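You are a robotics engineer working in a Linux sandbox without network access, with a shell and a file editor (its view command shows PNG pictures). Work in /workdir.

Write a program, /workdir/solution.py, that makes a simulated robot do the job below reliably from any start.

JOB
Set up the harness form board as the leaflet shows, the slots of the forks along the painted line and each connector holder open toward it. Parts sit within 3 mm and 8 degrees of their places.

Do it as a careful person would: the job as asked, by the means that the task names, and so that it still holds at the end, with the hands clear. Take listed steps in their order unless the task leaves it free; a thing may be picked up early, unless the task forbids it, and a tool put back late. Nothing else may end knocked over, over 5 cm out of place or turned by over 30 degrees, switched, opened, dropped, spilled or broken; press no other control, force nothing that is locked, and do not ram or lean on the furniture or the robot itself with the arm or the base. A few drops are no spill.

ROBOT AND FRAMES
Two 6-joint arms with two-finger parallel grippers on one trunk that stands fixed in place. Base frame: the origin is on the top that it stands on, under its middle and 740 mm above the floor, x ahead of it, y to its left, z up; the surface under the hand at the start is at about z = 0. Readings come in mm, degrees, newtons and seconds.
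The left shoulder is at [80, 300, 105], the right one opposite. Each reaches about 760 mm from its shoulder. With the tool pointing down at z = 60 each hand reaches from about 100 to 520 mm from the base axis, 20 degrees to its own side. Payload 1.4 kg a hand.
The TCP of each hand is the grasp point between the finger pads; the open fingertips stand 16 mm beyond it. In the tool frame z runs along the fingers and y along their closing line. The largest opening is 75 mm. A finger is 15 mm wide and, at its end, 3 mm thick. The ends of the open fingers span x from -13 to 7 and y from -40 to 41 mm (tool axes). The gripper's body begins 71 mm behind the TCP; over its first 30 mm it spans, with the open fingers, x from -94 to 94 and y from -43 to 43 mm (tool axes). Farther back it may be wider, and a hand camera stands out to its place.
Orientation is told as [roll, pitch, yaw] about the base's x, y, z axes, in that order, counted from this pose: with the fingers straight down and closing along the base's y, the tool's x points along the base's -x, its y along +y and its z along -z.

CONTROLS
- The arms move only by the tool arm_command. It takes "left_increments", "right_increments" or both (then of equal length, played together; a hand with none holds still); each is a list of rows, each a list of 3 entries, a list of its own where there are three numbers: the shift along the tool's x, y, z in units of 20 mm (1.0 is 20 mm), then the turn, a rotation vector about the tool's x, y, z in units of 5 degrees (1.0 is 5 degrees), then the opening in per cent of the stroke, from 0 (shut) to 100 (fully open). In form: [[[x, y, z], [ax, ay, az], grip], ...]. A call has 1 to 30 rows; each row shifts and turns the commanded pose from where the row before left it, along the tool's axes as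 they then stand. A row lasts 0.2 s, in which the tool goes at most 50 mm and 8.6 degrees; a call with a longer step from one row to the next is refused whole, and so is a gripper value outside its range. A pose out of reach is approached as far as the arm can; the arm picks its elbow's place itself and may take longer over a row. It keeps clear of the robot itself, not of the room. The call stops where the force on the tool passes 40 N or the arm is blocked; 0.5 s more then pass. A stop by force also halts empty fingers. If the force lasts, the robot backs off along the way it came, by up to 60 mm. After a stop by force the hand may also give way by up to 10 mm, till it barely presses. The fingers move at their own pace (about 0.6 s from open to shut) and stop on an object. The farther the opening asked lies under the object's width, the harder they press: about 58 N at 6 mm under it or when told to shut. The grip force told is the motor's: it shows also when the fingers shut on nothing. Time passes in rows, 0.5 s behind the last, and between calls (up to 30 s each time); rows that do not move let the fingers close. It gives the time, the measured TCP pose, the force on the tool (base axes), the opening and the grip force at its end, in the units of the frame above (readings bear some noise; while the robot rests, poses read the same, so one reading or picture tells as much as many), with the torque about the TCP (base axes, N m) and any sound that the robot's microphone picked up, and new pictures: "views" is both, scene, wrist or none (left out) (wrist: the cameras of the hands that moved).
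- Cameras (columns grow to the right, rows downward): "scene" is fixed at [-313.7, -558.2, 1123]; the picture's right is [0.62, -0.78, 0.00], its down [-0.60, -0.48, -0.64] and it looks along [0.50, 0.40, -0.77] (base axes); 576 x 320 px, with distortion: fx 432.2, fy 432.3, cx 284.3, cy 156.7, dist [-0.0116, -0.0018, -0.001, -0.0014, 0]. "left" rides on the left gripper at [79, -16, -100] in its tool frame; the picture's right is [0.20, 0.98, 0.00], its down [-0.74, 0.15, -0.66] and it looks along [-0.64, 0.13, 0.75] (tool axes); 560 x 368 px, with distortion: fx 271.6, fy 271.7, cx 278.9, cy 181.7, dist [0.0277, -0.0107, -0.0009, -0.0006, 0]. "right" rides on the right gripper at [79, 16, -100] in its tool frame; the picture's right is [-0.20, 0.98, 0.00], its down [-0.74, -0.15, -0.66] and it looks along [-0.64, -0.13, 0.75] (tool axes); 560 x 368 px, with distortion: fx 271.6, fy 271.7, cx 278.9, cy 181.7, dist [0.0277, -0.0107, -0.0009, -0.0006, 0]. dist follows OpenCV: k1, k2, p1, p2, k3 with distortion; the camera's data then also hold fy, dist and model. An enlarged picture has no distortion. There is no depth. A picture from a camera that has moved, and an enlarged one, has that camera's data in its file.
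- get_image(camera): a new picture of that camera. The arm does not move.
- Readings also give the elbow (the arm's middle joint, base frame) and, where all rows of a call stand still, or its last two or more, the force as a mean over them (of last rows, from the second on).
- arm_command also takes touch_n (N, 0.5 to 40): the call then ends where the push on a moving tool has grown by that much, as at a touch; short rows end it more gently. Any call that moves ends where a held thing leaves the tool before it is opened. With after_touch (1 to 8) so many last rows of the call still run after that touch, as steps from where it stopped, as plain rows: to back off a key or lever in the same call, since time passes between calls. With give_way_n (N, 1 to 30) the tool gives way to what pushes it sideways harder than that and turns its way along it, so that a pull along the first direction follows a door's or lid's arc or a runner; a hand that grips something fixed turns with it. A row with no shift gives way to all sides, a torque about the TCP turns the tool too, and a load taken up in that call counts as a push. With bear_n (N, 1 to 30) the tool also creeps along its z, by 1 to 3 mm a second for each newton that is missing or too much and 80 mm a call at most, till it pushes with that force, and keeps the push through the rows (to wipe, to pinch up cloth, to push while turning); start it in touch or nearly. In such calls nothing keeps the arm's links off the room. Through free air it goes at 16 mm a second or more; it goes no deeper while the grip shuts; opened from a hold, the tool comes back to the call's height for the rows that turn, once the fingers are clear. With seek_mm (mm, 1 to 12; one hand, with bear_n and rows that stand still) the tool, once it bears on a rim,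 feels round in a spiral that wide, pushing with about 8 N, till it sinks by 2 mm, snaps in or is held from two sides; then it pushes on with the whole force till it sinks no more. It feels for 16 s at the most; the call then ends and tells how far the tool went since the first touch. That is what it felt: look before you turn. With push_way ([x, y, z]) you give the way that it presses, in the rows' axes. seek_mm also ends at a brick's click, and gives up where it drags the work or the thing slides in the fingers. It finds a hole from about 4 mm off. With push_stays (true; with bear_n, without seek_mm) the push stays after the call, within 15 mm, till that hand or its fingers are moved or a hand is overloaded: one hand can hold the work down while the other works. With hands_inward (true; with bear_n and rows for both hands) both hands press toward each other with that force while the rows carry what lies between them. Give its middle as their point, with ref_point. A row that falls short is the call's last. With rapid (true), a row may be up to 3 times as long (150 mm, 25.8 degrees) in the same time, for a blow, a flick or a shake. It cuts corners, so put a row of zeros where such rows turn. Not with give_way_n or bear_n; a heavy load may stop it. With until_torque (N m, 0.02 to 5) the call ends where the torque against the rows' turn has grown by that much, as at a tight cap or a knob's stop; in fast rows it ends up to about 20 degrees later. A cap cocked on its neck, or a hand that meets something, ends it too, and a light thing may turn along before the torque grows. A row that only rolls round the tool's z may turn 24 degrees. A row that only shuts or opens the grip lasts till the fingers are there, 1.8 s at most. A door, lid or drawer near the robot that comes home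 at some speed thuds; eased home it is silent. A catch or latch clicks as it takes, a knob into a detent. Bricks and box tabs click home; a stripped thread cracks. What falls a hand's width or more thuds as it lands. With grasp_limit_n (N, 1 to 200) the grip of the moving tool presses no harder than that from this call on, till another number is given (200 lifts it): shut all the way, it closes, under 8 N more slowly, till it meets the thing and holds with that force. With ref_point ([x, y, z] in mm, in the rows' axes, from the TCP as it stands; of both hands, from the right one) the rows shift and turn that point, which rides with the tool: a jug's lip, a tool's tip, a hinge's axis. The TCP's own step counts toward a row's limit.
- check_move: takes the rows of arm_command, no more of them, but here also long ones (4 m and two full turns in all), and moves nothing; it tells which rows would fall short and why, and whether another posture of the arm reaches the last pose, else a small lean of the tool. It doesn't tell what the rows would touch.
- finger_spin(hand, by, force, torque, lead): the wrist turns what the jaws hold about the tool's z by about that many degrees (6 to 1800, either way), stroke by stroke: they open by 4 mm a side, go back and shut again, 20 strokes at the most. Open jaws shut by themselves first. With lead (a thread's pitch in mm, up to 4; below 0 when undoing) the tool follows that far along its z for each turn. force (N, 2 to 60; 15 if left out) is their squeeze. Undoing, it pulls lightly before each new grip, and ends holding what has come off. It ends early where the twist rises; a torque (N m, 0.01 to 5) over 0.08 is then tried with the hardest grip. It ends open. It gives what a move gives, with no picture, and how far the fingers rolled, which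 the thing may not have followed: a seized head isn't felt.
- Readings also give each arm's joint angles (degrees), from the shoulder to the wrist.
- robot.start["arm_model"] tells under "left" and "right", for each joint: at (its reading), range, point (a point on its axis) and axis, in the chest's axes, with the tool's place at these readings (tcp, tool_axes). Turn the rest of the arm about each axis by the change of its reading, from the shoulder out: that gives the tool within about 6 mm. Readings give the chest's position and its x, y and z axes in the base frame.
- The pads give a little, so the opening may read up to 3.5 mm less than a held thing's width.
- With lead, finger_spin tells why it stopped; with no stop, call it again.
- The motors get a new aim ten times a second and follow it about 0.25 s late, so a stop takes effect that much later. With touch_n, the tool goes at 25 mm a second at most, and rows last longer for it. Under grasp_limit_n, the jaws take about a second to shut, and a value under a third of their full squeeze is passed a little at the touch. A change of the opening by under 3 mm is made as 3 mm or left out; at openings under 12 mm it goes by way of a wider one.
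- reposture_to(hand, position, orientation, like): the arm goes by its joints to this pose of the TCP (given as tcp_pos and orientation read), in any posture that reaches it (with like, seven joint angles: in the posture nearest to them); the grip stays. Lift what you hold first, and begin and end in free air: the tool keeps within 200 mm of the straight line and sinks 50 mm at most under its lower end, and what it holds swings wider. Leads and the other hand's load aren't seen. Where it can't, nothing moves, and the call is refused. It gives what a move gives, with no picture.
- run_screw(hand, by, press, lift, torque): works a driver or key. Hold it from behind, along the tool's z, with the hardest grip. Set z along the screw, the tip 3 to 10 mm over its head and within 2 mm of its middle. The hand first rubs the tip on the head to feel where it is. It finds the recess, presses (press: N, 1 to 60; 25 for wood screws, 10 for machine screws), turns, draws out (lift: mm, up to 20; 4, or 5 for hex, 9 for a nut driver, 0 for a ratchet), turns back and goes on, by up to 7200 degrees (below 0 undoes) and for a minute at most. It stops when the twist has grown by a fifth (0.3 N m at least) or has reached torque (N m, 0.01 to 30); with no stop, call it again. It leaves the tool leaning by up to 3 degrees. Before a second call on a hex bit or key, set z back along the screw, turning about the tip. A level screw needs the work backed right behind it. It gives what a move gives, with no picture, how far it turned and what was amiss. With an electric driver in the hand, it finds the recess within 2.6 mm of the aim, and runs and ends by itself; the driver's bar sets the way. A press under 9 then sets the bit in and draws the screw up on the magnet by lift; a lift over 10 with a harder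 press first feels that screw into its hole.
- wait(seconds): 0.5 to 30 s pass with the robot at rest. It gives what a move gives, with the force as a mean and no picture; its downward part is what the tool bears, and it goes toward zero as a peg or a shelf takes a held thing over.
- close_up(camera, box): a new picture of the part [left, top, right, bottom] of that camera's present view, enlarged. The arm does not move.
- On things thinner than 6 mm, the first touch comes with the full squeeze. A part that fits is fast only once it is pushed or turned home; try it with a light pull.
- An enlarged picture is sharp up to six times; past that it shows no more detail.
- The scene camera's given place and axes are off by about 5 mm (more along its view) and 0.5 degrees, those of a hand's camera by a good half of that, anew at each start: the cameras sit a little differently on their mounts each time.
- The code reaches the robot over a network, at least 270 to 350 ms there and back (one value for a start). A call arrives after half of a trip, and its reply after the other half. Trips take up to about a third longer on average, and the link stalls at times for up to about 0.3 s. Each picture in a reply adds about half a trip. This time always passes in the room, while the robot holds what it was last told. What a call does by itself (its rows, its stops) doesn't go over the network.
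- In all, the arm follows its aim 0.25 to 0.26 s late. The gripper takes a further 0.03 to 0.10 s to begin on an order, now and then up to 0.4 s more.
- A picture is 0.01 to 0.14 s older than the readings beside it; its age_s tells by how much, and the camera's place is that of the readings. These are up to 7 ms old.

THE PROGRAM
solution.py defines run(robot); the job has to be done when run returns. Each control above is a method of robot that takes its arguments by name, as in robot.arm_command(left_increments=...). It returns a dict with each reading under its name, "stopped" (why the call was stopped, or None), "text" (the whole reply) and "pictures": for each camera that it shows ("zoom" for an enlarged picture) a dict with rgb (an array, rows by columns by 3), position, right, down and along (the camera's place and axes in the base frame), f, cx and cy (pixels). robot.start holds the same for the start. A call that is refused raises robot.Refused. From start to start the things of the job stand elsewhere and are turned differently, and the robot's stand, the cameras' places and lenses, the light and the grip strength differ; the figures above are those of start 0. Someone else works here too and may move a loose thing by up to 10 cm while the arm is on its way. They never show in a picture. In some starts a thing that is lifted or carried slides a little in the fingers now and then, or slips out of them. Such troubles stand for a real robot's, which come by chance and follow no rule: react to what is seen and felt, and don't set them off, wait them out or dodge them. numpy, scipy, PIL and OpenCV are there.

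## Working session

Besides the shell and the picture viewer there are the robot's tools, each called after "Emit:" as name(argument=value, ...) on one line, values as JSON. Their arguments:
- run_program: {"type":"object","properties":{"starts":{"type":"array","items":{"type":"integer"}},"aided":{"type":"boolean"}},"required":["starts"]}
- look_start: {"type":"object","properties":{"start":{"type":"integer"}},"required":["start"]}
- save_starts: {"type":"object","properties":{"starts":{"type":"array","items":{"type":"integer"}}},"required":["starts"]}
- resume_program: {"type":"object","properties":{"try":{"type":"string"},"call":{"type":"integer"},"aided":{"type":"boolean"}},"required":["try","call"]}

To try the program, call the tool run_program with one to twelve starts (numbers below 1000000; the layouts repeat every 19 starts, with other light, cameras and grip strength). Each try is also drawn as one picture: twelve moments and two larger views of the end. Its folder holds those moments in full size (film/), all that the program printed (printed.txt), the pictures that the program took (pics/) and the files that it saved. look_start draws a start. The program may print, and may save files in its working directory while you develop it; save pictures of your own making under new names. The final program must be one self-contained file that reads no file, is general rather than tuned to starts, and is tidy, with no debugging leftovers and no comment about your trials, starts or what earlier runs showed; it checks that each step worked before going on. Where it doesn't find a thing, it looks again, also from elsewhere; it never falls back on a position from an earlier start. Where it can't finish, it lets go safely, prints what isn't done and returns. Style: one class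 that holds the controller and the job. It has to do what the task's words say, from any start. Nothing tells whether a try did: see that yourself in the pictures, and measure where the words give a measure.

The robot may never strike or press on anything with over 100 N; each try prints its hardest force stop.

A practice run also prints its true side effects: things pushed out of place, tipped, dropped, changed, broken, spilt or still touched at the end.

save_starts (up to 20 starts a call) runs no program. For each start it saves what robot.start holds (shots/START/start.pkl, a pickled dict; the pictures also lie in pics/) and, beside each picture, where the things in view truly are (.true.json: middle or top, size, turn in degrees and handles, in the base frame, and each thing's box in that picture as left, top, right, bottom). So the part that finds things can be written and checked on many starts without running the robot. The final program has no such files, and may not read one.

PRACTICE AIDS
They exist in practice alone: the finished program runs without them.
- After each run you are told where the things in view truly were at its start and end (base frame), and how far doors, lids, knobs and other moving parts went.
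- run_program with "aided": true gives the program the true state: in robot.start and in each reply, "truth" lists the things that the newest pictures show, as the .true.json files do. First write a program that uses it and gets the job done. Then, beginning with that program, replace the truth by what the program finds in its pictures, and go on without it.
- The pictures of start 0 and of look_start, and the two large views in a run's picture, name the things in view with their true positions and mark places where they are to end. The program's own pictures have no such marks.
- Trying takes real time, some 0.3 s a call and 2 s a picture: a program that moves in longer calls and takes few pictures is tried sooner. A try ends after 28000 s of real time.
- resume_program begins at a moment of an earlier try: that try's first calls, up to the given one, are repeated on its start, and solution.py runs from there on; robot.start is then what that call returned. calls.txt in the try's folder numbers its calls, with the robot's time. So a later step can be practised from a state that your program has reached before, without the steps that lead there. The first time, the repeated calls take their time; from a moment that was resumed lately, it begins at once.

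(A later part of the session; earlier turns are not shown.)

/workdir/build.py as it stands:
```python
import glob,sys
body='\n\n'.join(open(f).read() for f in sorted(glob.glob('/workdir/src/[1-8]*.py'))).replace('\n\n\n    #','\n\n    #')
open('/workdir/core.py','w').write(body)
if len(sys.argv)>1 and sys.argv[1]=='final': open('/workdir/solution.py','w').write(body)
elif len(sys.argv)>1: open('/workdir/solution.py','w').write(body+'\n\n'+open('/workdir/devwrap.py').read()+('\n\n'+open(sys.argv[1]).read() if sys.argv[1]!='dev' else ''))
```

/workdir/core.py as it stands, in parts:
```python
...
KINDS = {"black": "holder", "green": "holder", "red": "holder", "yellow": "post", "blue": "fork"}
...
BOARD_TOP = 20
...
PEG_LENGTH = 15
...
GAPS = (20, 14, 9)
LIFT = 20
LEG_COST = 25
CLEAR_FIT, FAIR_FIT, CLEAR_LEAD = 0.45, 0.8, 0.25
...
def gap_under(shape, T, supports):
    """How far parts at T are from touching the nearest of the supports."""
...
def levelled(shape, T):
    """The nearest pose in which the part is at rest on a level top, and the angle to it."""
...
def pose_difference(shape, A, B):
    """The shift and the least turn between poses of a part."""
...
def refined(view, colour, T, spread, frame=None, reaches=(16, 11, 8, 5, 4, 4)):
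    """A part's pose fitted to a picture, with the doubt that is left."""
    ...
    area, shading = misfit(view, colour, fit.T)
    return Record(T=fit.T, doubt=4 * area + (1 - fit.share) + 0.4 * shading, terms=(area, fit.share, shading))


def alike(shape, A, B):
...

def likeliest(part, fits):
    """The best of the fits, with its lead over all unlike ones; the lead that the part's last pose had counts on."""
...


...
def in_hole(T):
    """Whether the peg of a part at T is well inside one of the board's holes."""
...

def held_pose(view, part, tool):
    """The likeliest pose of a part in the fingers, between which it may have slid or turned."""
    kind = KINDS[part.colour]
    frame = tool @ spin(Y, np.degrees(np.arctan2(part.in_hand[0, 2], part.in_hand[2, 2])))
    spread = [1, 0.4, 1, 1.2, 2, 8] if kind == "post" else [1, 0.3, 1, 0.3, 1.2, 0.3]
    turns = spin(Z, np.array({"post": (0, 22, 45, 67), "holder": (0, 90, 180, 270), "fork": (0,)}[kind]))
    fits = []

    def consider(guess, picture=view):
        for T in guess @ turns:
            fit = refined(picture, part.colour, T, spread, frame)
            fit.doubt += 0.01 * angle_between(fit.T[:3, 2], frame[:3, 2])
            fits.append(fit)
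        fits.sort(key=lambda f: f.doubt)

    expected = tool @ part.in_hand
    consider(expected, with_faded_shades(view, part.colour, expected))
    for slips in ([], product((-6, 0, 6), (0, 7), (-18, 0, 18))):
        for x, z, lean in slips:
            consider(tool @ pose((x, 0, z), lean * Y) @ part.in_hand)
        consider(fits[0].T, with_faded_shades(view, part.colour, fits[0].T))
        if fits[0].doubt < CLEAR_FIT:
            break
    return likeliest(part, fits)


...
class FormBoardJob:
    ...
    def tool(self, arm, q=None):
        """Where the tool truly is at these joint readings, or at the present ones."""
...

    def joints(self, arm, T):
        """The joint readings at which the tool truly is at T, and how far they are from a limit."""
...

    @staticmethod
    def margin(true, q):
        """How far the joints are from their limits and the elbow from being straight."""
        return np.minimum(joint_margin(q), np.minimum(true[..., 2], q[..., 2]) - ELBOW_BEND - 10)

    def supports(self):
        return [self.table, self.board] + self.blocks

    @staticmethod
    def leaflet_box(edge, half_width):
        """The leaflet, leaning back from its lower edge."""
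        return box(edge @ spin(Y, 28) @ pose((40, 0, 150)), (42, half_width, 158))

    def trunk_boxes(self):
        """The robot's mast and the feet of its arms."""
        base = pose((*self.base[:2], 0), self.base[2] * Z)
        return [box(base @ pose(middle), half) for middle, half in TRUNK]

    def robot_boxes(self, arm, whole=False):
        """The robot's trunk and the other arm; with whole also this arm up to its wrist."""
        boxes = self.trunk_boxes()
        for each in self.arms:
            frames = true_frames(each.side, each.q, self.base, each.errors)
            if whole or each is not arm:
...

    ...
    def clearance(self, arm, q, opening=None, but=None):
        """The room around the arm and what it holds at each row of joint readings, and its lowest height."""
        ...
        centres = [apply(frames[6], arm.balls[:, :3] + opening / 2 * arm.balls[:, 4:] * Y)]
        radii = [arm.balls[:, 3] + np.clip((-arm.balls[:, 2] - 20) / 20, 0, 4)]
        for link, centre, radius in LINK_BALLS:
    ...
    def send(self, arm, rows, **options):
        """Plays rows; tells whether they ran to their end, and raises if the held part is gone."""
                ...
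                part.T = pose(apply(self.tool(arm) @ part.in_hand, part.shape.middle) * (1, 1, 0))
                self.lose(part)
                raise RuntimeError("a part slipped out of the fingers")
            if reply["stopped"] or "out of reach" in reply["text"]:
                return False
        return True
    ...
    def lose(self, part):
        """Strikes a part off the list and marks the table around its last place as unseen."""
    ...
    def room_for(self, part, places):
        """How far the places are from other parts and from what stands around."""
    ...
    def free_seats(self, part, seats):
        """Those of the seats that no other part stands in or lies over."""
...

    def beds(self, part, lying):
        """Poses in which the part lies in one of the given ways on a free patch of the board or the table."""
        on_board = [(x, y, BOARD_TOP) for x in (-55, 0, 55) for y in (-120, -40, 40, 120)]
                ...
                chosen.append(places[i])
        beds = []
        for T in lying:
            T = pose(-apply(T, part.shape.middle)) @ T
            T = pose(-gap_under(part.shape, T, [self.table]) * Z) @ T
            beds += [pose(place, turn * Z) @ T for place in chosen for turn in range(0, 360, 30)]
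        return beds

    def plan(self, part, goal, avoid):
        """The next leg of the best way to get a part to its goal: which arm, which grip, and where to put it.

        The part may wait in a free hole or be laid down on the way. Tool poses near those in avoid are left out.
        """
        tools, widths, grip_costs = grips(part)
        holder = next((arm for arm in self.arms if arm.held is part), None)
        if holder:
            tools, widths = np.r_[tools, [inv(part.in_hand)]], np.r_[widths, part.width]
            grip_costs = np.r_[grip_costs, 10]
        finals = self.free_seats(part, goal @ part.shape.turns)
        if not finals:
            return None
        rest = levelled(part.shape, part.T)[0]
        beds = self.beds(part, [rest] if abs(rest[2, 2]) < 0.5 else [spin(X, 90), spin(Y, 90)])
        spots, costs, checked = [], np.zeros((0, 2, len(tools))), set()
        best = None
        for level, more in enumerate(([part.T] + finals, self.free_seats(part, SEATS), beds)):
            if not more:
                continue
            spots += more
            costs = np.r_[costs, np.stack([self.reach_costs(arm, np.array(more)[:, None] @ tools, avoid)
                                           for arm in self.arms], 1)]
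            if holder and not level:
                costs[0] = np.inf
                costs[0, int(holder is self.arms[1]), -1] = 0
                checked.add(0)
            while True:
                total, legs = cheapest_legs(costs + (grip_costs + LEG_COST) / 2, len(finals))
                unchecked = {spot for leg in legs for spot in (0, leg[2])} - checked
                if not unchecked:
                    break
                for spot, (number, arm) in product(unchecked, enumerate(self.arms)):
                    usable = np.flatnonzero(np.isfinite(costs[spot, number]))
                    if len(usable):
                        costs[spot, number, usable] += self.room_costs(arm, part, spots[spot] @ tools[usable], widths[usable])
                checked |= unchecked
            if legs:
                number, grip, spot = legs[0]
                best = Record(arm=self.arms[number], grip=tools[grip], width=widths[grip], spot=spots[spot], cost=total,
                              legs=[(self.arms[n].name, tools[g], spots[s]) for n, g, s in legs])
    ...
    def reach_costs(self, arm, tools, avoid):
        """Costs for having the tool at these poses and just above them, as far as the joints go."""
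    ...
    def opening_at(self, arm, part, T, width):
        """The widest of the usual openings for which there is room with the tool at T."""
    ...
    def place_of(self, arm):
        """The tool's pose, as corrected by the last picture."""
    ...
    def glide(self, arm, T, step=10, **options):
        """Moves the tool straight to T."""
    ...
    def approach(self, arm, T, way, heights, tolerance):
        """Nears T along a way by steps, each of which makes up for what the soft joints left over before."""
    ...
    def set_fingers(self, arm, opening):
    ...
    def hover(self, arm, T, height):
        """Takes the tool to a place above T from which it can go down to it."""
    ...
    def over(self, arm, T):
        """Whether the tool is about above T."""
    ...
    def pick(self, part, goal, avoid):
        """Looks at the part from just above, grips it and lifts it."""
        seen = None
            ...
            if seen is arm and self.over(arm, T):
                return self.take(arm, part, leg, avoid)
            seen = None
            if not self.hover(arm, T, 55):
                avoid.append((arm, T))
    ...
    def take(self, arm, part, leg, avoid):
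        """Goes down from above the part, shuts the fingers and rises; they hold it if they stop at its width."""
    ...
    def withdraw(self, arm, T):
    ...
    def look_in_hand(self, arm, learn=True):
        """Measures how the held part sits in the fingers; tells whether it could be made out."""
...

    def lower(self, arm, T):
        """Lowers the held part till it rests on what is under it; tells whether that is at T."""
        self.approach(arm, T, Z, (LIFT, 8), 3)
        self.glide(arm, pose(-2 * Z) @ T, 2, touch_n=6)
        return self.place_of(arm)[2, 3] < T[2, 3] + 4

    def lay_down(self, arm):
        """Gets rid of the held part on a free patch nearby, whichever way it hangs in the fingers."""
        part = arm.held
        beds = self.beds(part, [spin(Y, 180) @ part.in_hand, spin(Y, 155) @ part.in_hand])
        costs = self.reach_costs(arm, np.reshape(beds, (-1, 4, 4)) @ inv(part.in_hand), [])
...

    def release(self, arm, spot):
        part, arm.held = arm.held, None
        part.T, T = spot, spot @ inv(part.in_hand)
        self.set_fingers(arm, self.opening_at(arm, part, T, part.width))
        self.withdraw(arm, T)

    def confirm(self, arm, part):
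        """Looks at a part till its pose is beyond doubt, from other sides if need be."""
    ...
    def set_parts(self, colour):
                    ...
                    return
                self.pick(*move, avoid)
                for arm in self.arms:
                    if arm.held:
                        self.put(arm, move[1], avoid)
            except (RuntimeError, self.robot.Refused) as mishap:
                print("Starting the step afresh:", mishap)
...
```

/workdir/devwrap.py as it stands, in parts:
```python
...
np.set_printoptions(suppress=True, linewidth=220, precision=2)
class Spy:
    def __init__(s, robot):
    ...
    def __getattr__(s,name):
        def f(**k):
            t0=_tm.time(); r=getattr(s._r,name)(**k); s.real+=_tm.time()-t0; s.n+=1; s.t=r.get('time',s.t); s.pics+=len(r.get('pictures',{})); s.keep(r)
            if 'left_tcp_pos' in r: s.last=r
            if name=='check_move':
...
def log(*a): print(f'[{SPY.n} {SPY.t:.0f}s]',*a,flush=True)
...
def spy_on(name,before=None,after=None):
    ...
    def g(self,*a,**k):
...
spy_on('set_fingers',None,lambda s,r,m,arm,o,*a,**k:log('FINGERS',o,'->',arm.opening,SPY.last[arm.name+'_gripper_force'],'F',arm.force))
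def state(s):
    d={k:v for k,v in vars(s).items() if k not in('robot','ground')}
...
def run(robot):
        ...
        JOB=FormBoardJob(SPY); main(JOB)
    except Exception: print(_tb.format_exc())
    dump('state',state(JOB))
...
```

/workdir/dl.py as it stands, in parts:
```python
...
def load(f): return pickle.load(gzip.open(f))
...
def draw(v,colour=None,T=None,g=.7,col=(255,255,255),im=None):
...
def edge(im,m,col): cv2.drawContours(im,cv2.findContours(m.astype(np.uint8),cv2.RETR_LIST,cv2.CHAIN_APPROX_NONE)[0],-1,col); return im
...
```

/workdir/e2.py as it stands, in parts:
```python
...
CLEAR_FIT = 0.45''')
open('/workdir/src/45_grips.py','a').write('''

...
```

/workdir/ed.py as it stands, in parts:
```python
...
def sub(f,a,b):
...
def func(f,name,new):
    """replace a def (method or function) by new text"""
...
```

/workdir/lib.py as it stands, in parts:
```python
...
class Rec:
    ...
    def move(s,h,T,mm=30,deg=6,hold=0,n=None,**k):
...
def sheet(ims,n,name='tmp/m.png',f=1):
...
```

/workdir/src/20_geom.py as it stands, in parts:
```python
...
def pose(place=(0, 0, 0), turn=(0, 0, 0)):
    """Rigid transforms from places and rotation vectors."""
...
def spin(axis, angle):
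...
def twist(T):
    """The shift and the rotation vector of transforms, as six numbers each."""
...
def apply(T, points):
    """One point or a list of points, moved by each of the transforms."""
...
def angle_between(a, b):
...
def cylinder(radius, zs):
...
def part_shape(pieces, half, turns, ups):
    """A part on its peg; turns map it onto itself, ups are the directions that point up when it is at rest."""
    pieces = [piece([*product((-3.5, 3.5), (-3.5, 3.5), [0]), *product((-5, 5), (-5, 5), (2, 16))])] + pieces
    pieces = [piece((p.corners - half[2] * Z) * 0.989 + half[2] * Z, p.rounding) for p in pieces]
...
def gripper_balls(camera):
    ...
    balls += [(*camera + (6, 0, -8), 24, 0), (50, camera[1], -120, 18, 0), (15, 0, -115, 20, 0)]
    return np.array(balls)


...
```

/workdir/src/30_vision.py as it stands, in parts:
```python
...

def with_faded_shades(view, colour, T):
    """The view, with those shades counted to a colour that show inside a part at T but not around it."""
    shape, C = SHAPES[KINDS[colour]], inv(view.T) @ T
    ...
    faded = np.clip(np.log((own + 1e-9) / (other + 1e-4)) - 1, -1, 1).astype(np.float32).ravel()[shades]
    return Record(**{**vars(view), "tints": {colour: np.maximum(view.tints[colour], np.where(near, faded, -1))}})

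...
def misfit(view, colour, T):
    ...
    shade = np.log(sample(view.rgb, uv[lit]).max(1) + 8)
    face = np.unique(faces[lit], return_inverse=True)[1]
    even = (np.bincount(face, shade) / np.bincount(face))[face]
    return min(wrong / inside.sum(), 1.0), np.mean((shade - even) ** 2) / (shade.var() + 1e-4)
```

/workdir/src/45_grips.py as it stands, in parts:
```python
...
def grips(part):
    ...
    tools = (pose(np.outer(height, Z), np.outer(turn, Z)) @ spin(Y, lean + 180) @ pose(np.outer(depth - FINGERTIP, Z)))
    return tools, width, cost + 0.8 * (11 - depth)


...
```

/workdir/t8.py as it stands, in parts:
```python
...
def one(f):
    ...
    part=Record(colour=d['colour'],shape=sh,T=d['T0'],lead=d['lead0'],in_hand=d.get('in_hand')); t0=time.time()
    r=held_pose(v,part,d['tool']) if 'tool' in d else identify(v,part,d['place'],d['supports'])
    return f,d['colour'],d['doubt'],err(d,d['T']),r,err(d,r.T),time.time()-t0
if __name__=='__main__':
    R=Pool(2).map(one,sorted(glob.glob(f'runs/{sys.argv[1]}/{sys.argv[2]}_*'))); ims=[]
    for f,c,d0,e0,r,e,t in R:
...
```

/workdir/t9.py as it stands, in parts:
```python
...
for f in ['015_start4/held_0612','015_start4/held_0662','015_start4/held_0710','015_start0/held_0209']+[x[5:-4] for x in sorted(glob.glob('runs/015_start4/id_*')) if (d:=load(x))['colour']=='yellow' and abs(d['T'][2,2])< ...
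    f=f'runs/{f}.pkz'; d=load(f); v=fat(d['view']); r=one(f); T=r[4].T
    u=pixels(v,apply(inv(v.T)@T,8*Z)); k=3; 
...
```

View /workdir/tmp/m.png

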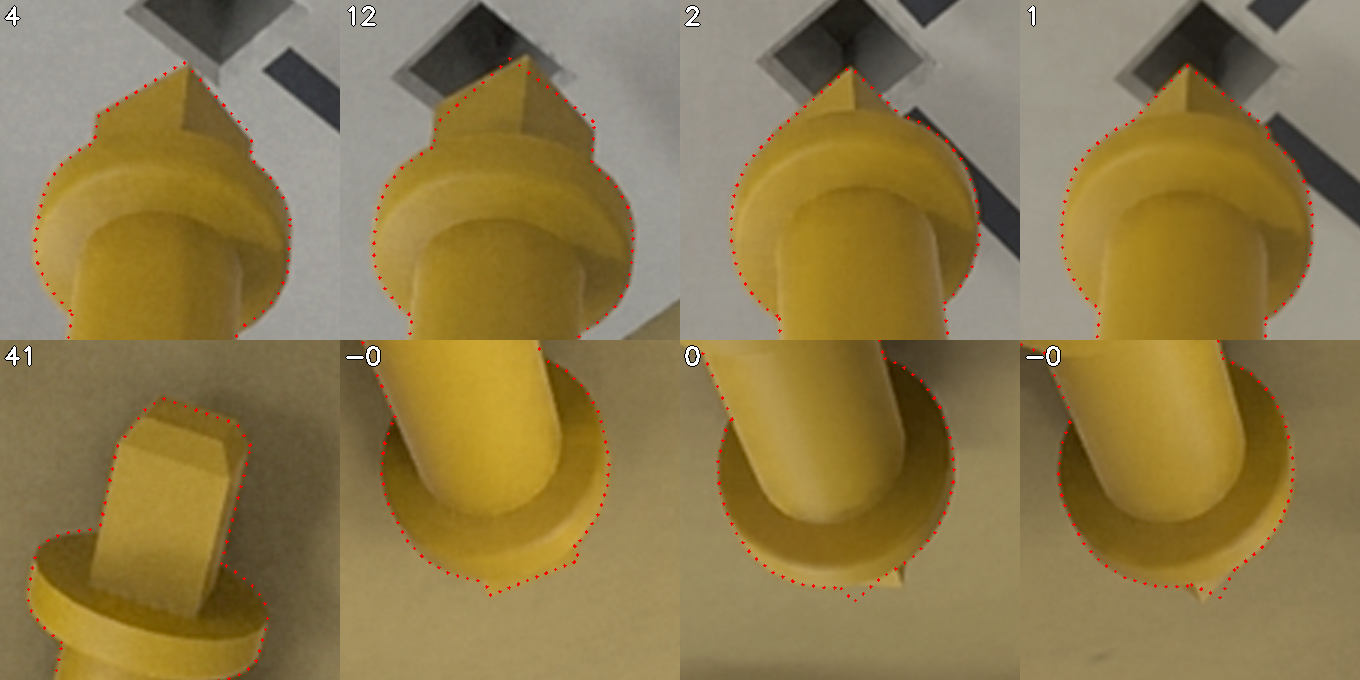

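```bash
cd /workdir && cat > e6.py <<'E'
from ed import *
sub(G,'piece([*product((-3.5, 3.5), (-3.5, 3.5), [0]), *product((-5, 5), (-5, 5), (2, 16))])','piece([*product((-3.5, 3.5), (-3.5, 3.5), [0]), *product((-5, 5), (-5, 5), (2.5, 16))])')
func(P,'likeliest','''
def peg_turned(view, T, earlier):
    """A post's pose, turned about its axis till its square peg fits the picture; if that is hidden, as earlier."""
    shape, step = SHAPES["post"], 0.3
    grid = np.array(list(product(*[np.arange(-11, 11, step)] * 2, [0])))
    uv = pixels(view, apply(inv(view.T) @ T, 7 * Z) + grid)
    eye, ways = apply(inv(T), view.T[:3, 3]), rays(view, uv) @ T[:3, :3]
    front = np.minimum(faces_hit([cylinder(11.2, (15, 19))] + shape.pieces[2:], eye, ways)[1], sample(view.depth, uv))
    shown = in_picture(view, uv) & (faces_hit([cylinder(7.3, (0, 16))], eye, ways)[1] < front)
    tint, shade = sample(view.tints["yellow"], uv[shown]), np.log(sample(view.rgb, uv[shown])[:, 0] + 8)
    turns = spin(Z, np.arange(-44, 46, 2))
    costs = 0.02 * pose_difference(shape, T @ turns, earlier)[1]
    for i, R in enumerate(turns[:, :3, :3] if (tint > 0).sum() > 10 else ()):
        faces = faces_hit(shape.pieces[:1], eye @ R, ways[shown] @ R)[0]
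        costs[i] += step ** 2 * (0.3 * (tint > 0).sum() * unevenness(faces[tint > 0], shade[tint > 0]) - tint[faces != 0].sum())
    return T @ turns[np.argmin(costs)]


def likeliest(part, fits):
    """The best of the fits, with its lead over all unlike ones; the lead that the part's last pose had counts on."""
    poses = np.array([fit.T for fit in fits])
    doubts = np.array([fit.doubt for fit in fits]) - part.lead * alike(part.shape, poses, part.T)
    best = fits[np.argmin(doubts)]
    best.lead = np.min(doubts[~alike(part.shape, poses, best.T)] - doubts.min(), initial=CLEAR_LEAD)
    if KINDS[part.colour] == "post":
        best.T = peg_turned(best.view, best.T, part.T)
    return best
''')
sub(P,'return Record(T=fit.T, doubt=','return Record(T=fit.T, view=view, doubt=')
sub(V,'''    face = np.unique(faces[lit], return_inverse=True)[1]
    even = (np.bincount(face, shade) / np.bincount(face))[face]
    return min(wrong / inside.sum(), 1.0), np.mean((shade - even) ** 2) / (shade.var() + 1e-4)
''','''    return min(wrong / inside.sum(), 1.0), unevenness(faces[lit], shade)


def unevenness(faces, shade):
    """The share of the pixels' differences in shade that is left within the faces."""
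    face = np.unique(faces, return_inverse=True)[1]
    even = (np.bincount(face, shade) / np.bincount(face))[face]
    return (np.mean((shade - even) ** 2) + 1e-3) / (shade.var() + 1e-3)
''')
func(P,'held_pose','''
def held_pose(view, part, tool):
    """The likeliest pose of a part in the fingers, between which it may have slid or turned."""
    kind, expected = KINDS[part.colour], tool @ part.in_hand
    frame = tool @ spin(Y, np.degrees(np.arctan2(part.in_hand[0, 2], part.in_hand[2, 2])))
    spread = [1, 0.4, 1, 1.2, 2, 8] if kind == "post" else [1, 0.3, 1, 0.3, 1.2, 0.3]
    fits = []

    def consider(guess, picture=view):
        for T in guess @ spin(Z, np.arange(0, 360, 90 if kind == "holder" else 360)):
            fit = refined(picture, part.colour, T, spread, frame)
            fit.doubt += 0.01 * (angle_between(fit.T[:3, 2], expected[:3, 2]) + pose_difference(part.shape, fit.T, expected)[0])
            fits.append(fit)
        fits.sort(key=lambda f: f.doubt)

    consider(expected, with_faded_shades(view, part.colour, expected))
    for slips in ([], product((-6, 0, 6), (0, 7), (-18, 0, 18))):
        for x, z, lean in slips:
            consider(tool @ pose((x, 0, z), lean * Y) @ part.in_hand)
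        consider(fits[0].T, with_faded_shades(view, part.colour, fits[0].T))
        if fits[0].doubt < CLEAR_FIT:
            break
    return likeliest(part, fits)
''')
E
python e6.py && python build.py dev && OMP_NUM_THREADS=1 python t8.py '015*' held | grep -v green | cut -c6- | tail -30; python - <<'E'
from t8 import *
ims=[]
for f in ['015_start4/held_2197','015_start4/held_2214','015_start0/held_0357','015_start4/held_0825','015_start4/held_0959','015_start4/held_0963']:
    f=f'runs/{f}.pkz'; d=load(f); r=one(f); T=r[4].T; v=r[4].view; im=draw(v,d['colour'],T); edge(im,v.tints[d['colour']]>0,(255,0,0)); ims.append(cv2.resize(im[80:280,160:400],None,fx=2,fy=2))
lib.sheet(ims,3,f=1)
E
```

```text
/held_0357 blue 0.49->0.67 lead 0.25 [0.02 0.64 0.6 ] [-0.1  0.7 -7.  -2.1 -0.1]
/held_0541 yellow 1.84->0.20 lead 0.25 [0.   0.95 0.24] [-1.1 -0.7  0.1  1.5 28.7]
/held_0552 yellow 1.73->0.25 lead 0.25 [0.01 0.9  0.23] [-1.1  0.3  0.7  1.1 27.9]
/held_0567 yellow 0.61->0.44 lead 0.25 [0.   0.84 0.51] [-1.2 -0.9 -0.1  0.9 29.4]
/held_0571 yellow 0.83->0.33 lead 0.25 [0.   0.87 0.48] [ -2.    0.2   0.9  -0.7 -36.5]
/held_0582 yellow 0.74->0.37 lead 0.25 [0.   0.84 0.48] [ -1.4  -0.6   1.    0.9 -38.6]
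/held_0625 yellow 1.31->0.38 lead 0.25 [0.01 0.75 0.22] [-1.4  2.8 15.1  0.8  0. ]
/held_0674 yellow 1.00->0.43 lead 0.25 [0.   0.77 0.26] [ 0.6 -2.4 14.9 -2.3 -1.5]
/held_0749 yellow 0.37->0.61 lead 0.25 [0.04 0.98 1.  ] [ -3.1   6.6  -1.  -15.4 -29.4]
/held_0776 yellow 0.80->0.54 lead 0.25 [0.01 0.86 0.83] [ -0.3  -0.1   0.2  -0.5 -42.4]
/held_0780 yellow 0.84->0.55 lead 0.25 [0.02 0.91 0.88] [ -0.6   0.1  -0.1  -0.6 -19.4]
/held_0786 yellow 1.05->1.37 lead 0.25 [0.15 0.58 0.84] [ 0.9 -1.9 -4.5  5.3 -0. ]
/held_0825 yellow 0.87->0.63 lead 0.25 [0.01 0.69 0.68] [-2.  -0.1 -5.1  0.  24.9]
/held_0832 yellow 1.05->1.25 lead 0.25 [0.1  0.39 0.56] [-4.7  4.9 -6.   6.9  0. ]
/held_0837 yellow 0.85->0.65 lead 0.25 [0.01 0.67 0.64] [-2.9  0.7 -6.5  1.5 26.4]
/held_0846 yellow 1.08->1.60 lead 0.04 [0.19 0.34 0.44] [ -6.9   6.9 -10.9   3.6  27.1]
/held_0851 yellow 0.90->1.05 lead 0.25 [0.05 0.37 0.53] [-4.8  1.2 -7.1 -2.3 29. ]
/held_0858 yellow 0.95->1.34 lead 0.25 [0.08 0.67 1.  ] [-12.8  16.8  -4.   21.1  25. ]
/held_0959 yellow 0.69->1.04 lead 0.25 [0.1  0.76 1.  ] [ -2.4   8.7  -4.7 -16.9  15.1]
/held_0963 yellow 0.89->0.68 lead 0.25 [0.02 0.7  0.75] [-3.   1.2 -7.6 -1.3 -5.6]
/held_0968 yellow 0.99->0.68 lead 0.25 [0.02 0.7  0.72] [-3.6  1.7 -7.6 -2.3 -0. ]
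/held_2197 blue 0.78->1.19 lead 0.25 [0.13 0.45 0.26] [ 0.5 -0.7  0.4 -0.3 -0. ]
/held_2203 blue 0.62->0.75 lead 0.25 [0.06 0.58 0.2 ] [-0.3 -0.5  0.9 -0.8 -0.1]
/held_2208 blue 0.84->1.12 lead 0.25 [0.09 0.4  0.36] [-1.  -1.9 -7.1 -2.3 -0.1]
/held_2214 blue 0.79->0.93 lead 0.25 [0.05 0.41 0.31] [ 0.3 -1.8 -7.2  0.1 -0.8]
/held_2219 blue 0.85->0.93 lead 0.25 [0.08 0.47 0.23] [ 0.9 -1.4 -3.7 -2.2 -0.2]
/held_2224 blue 0.78->0.86 lead 0.25 [0.05 0.45 0.25] [ 0.7 -1.5 -3.8  0.6  0.3]
ail 40 unclear 79 p50/p90 [1.81 0.55 1.02 0.3  0.  ] [3.01 1.22 3.59 2.55 1.08]
ail 11 unclear 46 p50/p90 [1.63 0.5  1.   0.26 0.  ] [2.93 1.11 1.99 1.95 0.85]
0.09834044912587041
```

View /workdir/tmp/m.png

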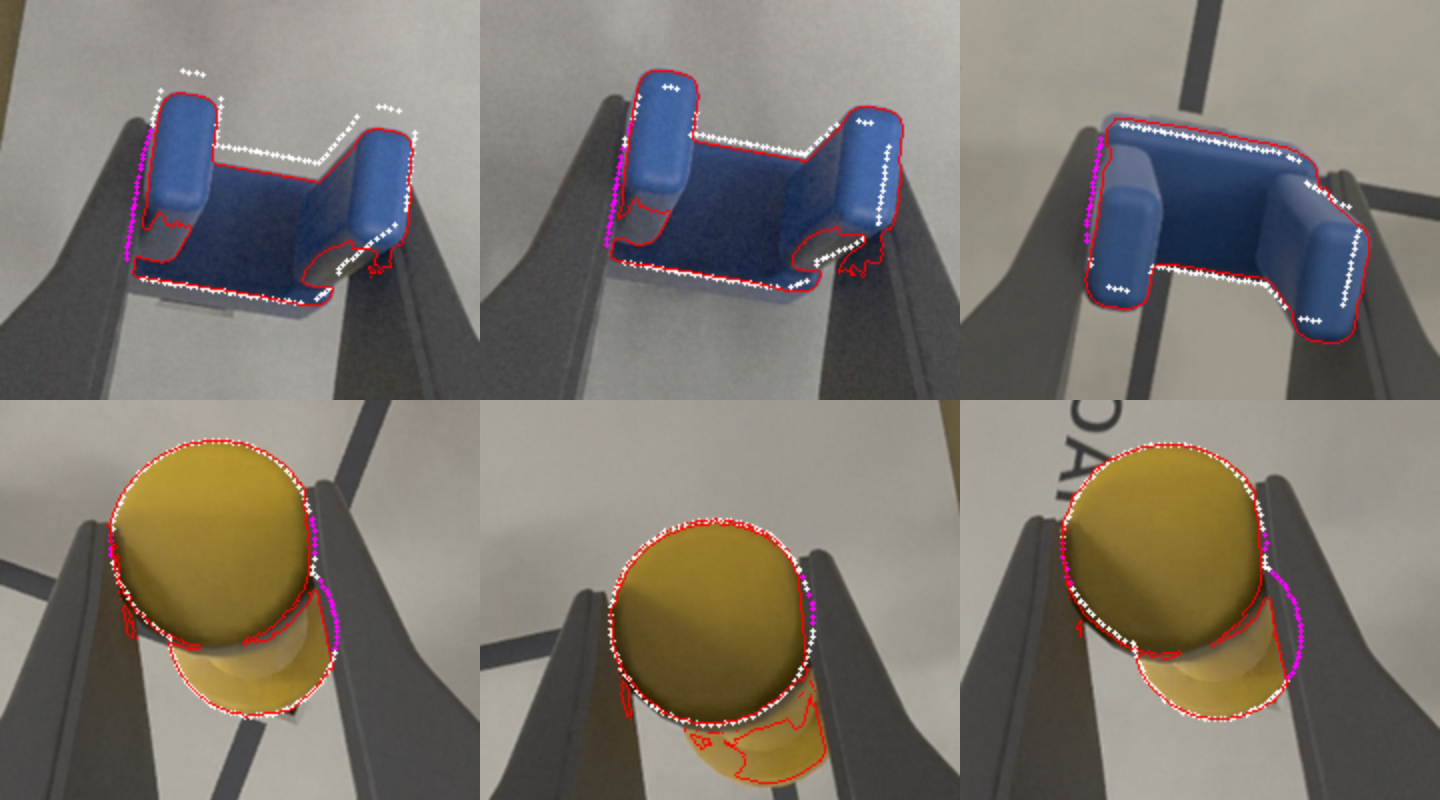

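```bash
cd /workdir && cat > e7.py <<'E'
from ed import *
sub(V,'''def with_faded_shades(view, colour, T):
    """The view, with those shades counted to a colour that show inside a part at T but not around it."""''','''def with_faded_shades(view, colour, T, dark=False):
    """The view, with those shades counted to a colour that show inside a part at T but not around it.

    Glare and shadow take the colour out of a face. With dark, all that is dark close to the part counts as well.
    """''')
sub(V,'''    return Record(**{**vars(view), "tints"''','''    if dark and (around > view.gripper).any():
        darkness = np.clip((np.percentile(g[around > view.gripper], 70) - g - 0.4) / 0.1, -1, 1).astype(np.float32)
        faded = np.where(view.gripper, faded, np.maximum(faded, darkness))
    return Record(**{**vars(view), "tints"''')
sub(P,'''    consider(expected, with_faded_shades(view, part.colour, expected))
''','''    consider(expected, with_faded_shades(view, part.colour, expected, dark=True))
    consider(expected, with_faded_shades(view, part.colour, expected))
''')
R='src/45_grips.py'
sub(R,'''    return tools, width, cost + 0.8 * (11 - depth)
''','''    return tools, width, cost + 0.8 * (11 - depth) + np.interp(lean, *BLIND_LEANS[KINDS[part.colour]])
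''')
sub(R,'''}

''','''}
# Leans at which the camera sees a held part from its end or cannot see a post's peg, and costs for them.
BLIND_LEANS = {"holder": ((10, 25, 50, 65), (0, 8, 8, 0)), "fork": ((5, 25, 50, 65), (0, 15, 15, 0)),
               "post": ((-20, -10, 0, 10, 100, 120), (0, 4, 25, 60, 60, 0))}

''')
func(K,'plan','''
    def plan(self, part, goal, avoid):
        """The next leg of the best way to get a part to its goal: which arm, which grip, and where to put it.

        The part may wait in a free hole or be laid down on the way. Tool poses near those in avoid are left out.
        """
        tools, widths, grip_costs = grips(part)
        if any(arm.held is part for arm in self.arms):
            tools, widths, grip_costs = np.r_[tools, [inv(part.in_hand)]], np.r_[widths, part.width], np.r_[grip_costs, 10]
            costs = np.full((1, 2, len(tools)), np.inf)
            costs[0, [arm.held is part for arm in self.arms], -1] = 0
        else:
            costs = np.array([[self.pose_costs(arm, part, part.T @ tools, widths, avoid) for arm in self.arms]])
        finals = self.free_seats(part, goal @ part.shape.turns)
        if not finals or np.isinf(costs).all():
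            return None
        rest = levelled(part.shape, part.T)[0]
        groups = [finals, self.free_seats(part, SEATS)]
        groups += [self.beds(part, T) for T in ([rest] if abs(rest[2, 2]) < 0.5 else [spin(Y, 90), spin(X, 90)])]
        spots, checked, best = [part.T], {0}, None
        for level, group in enumerate(filter(len, groups)):
            floor = self.floor_costs(group[0], part.shape, tools, widths)
            usable = np.isfinite(floor)
            spots, costs = spots + group, np.r_[costs, np.tile(floor, (len(group), 2, 1))]
            for number, arm in enumerate(self.arms):
                costs[-len(group):, number, usable] += self.reach_costs(arm, np.array(group)[:, None] @ tools[usable], avoid)
            while True:
                total, legs = cheapest_legs(costs + (grip_costs + LEG_COST) / 2, len(finals))
                unchecked = {leg[2] for leg in legs} - checked
                if not unchecked:
                    break
                for spot, (number, arm) in product(unchecked, enumerate(self.arms)):
                    usable = np.isfinite(costs[spot, number])
                    costs[spot, number, usable] = self.pose_costs(arm, part, spots[spot] @ tools[usable], widths[usable], avoid)
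                checked |= unchecked
            if legs:
                number, grip, spot = legs[0]
                best = Record(arm=self.arms[number], grip=tools[grip], width=widths[grip], spot=spots[spot], cost=total,
                              legs=[(self.arms[n].name, tools[g], spots[s]) for n, g, s in legs])
                if total < (level + 2) * (LEG_COST + 15):
                    break
        return best
''')
sub(K,'''    def beds(self, part, lying):
        """Poses in which the part lies in one of the given ways on a free patch of the board or the table."""''','''    def beds(self, part, T):
        """Poses in which the part lies as at T on a free patch of the board or the table."""''')
sub(K,'''        beds = []
        for T in lying:
            T = pose(-apply(T, part.shape.middle)) @ T
            T = pose(-gap_under(part.shape, T, [self.table]) * Z) @ T
            beds += [pose(place, turn * Z) @ T for place in chosen for turn in range(0, 360, 30)]
        return beds
''','''        T = pose(-apply(T, part.shape.middle)) @ T
        T = pose(-gap_under(part.shape, T, [self.table]) * Z) @ T
        return [pose(place, turn * Z) @ T for place in chosen for turn in range(0, 360, 30)]
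''')
sub(K,'self.beds(part, [spin(Y, 180) @ part.in_hand, spin(Y, 155) @ part.in_hand])','self.beds(part, spin(Y, 180) @ part.in_hand) + self.beds(part, self.tool(arm) @ part.in_hand)')
func(K,'room_costs','''
    @staticmethod
    def room_costs(tight, wide):
        """Costs for the room that is left around the hand with the narrowest and with the widest opening."""
        return np.where(tight > 1, 10 / np.maximum(tight, 1) + 6 / np.maximum(wide, 1), np.inf)

    def floor_costs(self, spot, shape, tools, widths):
        """Costs for the room between these grips and the top that bears the part, with some to spare."""
        balls = self.arms[0].balls
        floor = BOARD_TOP if in_hole(spot) else gap_under(shape, spot, [self.table])
        rooms = [apply(spot @ tools, balls[:, :3] + (widths[:, None, None] + gap) / 2 * balls[:, 4:] * Y)[..., 2] - balls[:, 3]
                 for gap in (GAPS[-1], GAPS[0])]
        return self.room_costs(*np.min(rooms, -1) - floor) + 2

    def pose_costs(self, arm, part, tools, widths, avoid):
        """Costs for holding the part with the tool at these poses: for the joints and for the room around."""
        costs = self.reach_costs(arm, tools, avoid)
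        usable = np.isfinite(costs)
        if usable.any():
            q = self.joints(arm, tools[usable])[0]
            costs[usable] += self.room_costs(*[self.clearance(arm, q, widths[usable] + gap, part)[0] for gap in (GAPS[-1], GAPS[0])])
        return costs
''')
sub(J,'radii = [arm.balls[:, 3] + np.clip((-arm.balls[:, 2] - 20) / 20, 0, 4)]','radii = [arm.balls[:, 3]]')
sub(G,'''    return np.array(balls)
''','''    return np.array([(x, y, z, radius + np.clip(-z / 20 - 1, 0, 4), way) for x, y, z, radius, way in balls])
''')
func(K,'bring','''
    def bring(self, arm, goal, spot, avoid):
        """Carries the held part to just above the spot, or above the next best one; gives that spot, or None."""
        part, seen = arm.held, False
        for _ in range(12):
            if np.isinf(self.pose_costs(arm, part, spot[None] @ inv(part.in_hand), np.array([part.width]), avoid)[0]) \\
                    or self.room_for(part, apply(spot, [25 * Z]))[0] < 20:
                leg = self.plan(part, goal, avoid)
                if leg is None:
                    break
                spot = leg.spot
            T = spot @ inv(part.in_hand)
            if seen and self.over(arm, T):
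                return spot
            seen = self.hover(arm, T, LIFT + 10)
            if seen:
                self.look_in_hand(arm)
            else:
                avoid.append((arm, T))
        return None
''')
func(K,'insert','''
    def press(self, arm, force, turn=0, rows=4, **options):
        """Presses the held part straight down while turning it about its peg; gives the height of the peg's foot."""
        down, foot = -self.place_of(arm)[2, :3], arm.held.in_hand[:3, 3]
        self.send(arm, [[[0, 0, 0], (turn / rows / 5 * down).tolist(), 0]] * rows,
                  bear_n=force, push_way=down.tolist(), ref_point=foot.tolist(), **options)
        return apply(self.place_of(arm), foot)[2]

    def insert(self, arm, spot, attempt):
        """Presses the held part's peg into the hole under it, feeling for it if need be; tells whether it went in."""
        part, entered = arm.held, BOARD_TOP - 9
        if not self.approach(arm, spot @ inv(part.in_hand), Z, (LIFT + 2, PEG_LENGTH + 2.5), 0.7):
            return False
        height = self.press(arm, 7, rows=7)
        for turn in (8, -16, 24, -32, 16):
            if height > entered:
                height = self.press(arm, 6, turn)
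        if height > entered and attempt:
            height = self.press(arm, 12, seek_mm=4)
        if spot[2, 3] + 2 < height < entered:
            self.press(arm, 20)
        self.look_in_hand(arm, learn=False)
        return in_hole(part.T)
''')
func(K,'put','''
    def put(self, arm, goal, spot, avoid):
        """Puts the held part in its hole, or where it can be gripped better, and checks how it stands."""
        part = arm.held
        for attempt in range(4):
            spot = self.bring(arm, goal, spot, avoid)
            if spot is None:
                break
            T = spot @ inv(part.in_hand)
            if self.insert(arm, spot, attempt) if in_hole(spot) else self.lower(arm, T):
                self.release(arm, spot)
                break
            self.glide(arm, pose((LIFT + 2) * Z) @ T, 6)
            if KINDS[part.colour] == "post":
                part.in_hand = part.in_hand @ spin(Z, 36)
        if arm.held:
            self.lay_down(arm)
        self.confirm(arm, part)
''')
func(K,'lower','''
    def lower(self, arm, T):
        """Lowers the held part till it rests on what is under it; tells whether that is at T."""
        self.approach(arm, T, Z, (LIFT, 5), 3)
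        self.press(arm, 3, rows=6)
        return self.place_of(arm)[2, 3] < T[2, 3] + 5
''')
func(K,'release','''
    def release(self, arm, spot):
        part, arm.held, T = arm.held, None, self.place_of(arm)
        part.T = spot
        self.set_fingers(arm, self.opening_at(arm, part, T, part.width))
        self.withdraw(arm, T)
''')
sub(K,'''                return self.take(arm, part, leg, avoid)
''','''                self.take(arm, part, leg, avoid)
                return leg if arm.held else None
''')
sub(K,'''                self.lose(part)
                break
''','''                self.lose(part)
                break
        return None
''')
sub(K,'"""Looks at the part from just above, grips it and lifts it."""','"""Looks at the part from just above, grips it and lifts it; gives the leg that this begins, or None."""')
sub(K,'''                self.pick(*move, avoid)
                for arm in self.arms:
                    if arm.held:
                        self.put(arm, move[1], avoid)
''','''                part, goal = move
                leg = self.pick(part, goal, avoid)
                if leg:
                    self.put(leg.arm, goal, leg.spot, avoid)
''')
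sub('devwrap.py',"def state(s):","spy_on('press',lambda s,arm,*a,**k:s.place_of(arm),lambda s,r,m,arm,*a,**k:log('PRESS',a,k,f'-> {r:.1f} moved',twist(s.place_of(arm))[:3]-m[:3,3],twist(s.place_of(arm)@inv(m))[3:].round(1),'F',arm.force))\ndef state(s):")
sub('devwrap.py',"        def f(**k):\n","        def f(**k):\n            if s.n>LIMIT: raise KeyboardInterrupt\n")
sub('devwrap.py',"class Spy:","LIMIT=1000\nclass Spy:")
sub('devwrap.py',"except Exception: print(_tb.format_exc())","except BaseException: print(_tb.format_exc()[-900:])")
sub('t8.py',"sorted(glob.glob(f'runs/{sys.argv[1]}/{sys.argv[2]}_*'))","[f for f in sorted(glob.glob(f'runs/{sys.argv[1]}/{sys.argv[2]}_*')) if len(sys.argv)<4 or abs(load(f)['in_hand'][1,3])<1e-6]")
E
python e7.py && python build.py dev && export OMP_NUM_THREADS=1 && python t8.py '015*' held first | cut -c6- | tail; python t8.py '015*' id | cut -c6- | tail -20
```

```text
/held_0102 black 0.44->0.64 lead 0.25 [0.06 0.75 0.23] [ 0.5 -0.9  3.1 -4.4  0.3]
/held_0541 yellow 1.84->0.20 lead 0.25 [0.   0.95 0.24] [-1.1 -0.7  0.1  1.5 28.7]
/held_0552 yellow 1.73->0.25 lead 0.25 [0.01 0.9  0.23] [-1.1  0.3  0.7  1.1 27.9]
/held_0567 yellow 0.61->0.44 lead 0.25 [0.   0.84 0.51] [-1.2 -0.9 -0.1  0.9 29.4]
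/held_0625 yellow 1.31->0.38 lead 0.25 [0.01 0.75 0.22] [-1.4  2.8 15.1  0.8  0. ]
/held_0674 yellow 1.00->0.34 lead 0.25 [0.01 0.87 0.25] [ 0.4 -2.2 15.2 -2.2 -4.3]
/held_0776 yellow 0.80->0.54 lead 0.25 [0.01 0.86 0.83] [ -0.3  -0.1   0.2  -0.5 -42.4]
il 26 unclear 38 p50/p90 [1.26 0.64 0.96 0.59 0.05] [ 2.84  4.27  7.06 10.08 13.23]
il 0 unclear 10 p50/p90 [1.1  0.47 0.52 0.46 0.07] [2.56 1.05 1.78 1.14 3.56]
0.12712994763548946
/id_0025 yellow 0.20->0.26 lead 0.00 [0.   0.96 0.44] [ -0.8  -0.    2.5   1.  -37.5]
/id_0169 yellow 0.13->0.15 lead 0.00 [0.   1.   0.33] [ -0.5   0.9   1.3   1.1 -15.6]
/id_0062 yellow 0.21->0.26 lead 0.07 [0.   0.99 0.38] [-4.9 -4.  -4.1  1.1  0.2]
/id_0063 yellow 0.25->0.45 lead 0.00 [0.   0.96 0.42] [-6.6 -2.6 -8.4  1.8  0.3]
/id_0201 green 0.21->0.23 lead 0.01 [0.   0.89 0.28] [-9.1 12.7 -4.3 48.1 -0. ]
/id_0301 green 0.17->0.17 lead 0.10 [0.   0.95 0.28] [  8.3 -15.3  -1.1  45.3  -0. ]
/id_0326 green 0.14->0.16 lead 0.08 [0.   0.96 0.25] [13.1 -8.  -1.1 45.1 -0. ]
/id_0693 yellow 0.31->0.30 lead 0.08 [0.   0.9  0.41] [  2.2 -24.7 -16.1  66.2  40.9]
/id_0759 yellow 0.53->0.39 lead 0.08 [0.03 0.89 0.3 ] [ 1.2  0.   2.  -4.2  0. ]
/id_0869 yellow 0.22->0.27 lead 0.04 [0.   0.92 0.38] [ -0.4  -7.5 -11.7  31.7  -0. ]
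ail 1 unclear 19 p50/p90 [0.97 0.67 0.86 0.75 0.  ] [2.19 2.06 2.11 2.94 1.19]
ail 0 unclear 1 p50/p90 [0.93 0.65 0.83 0.62 0.  ] [2.07 2.02 2.01 2.4  1.1 ]
0.26948231928276295
```

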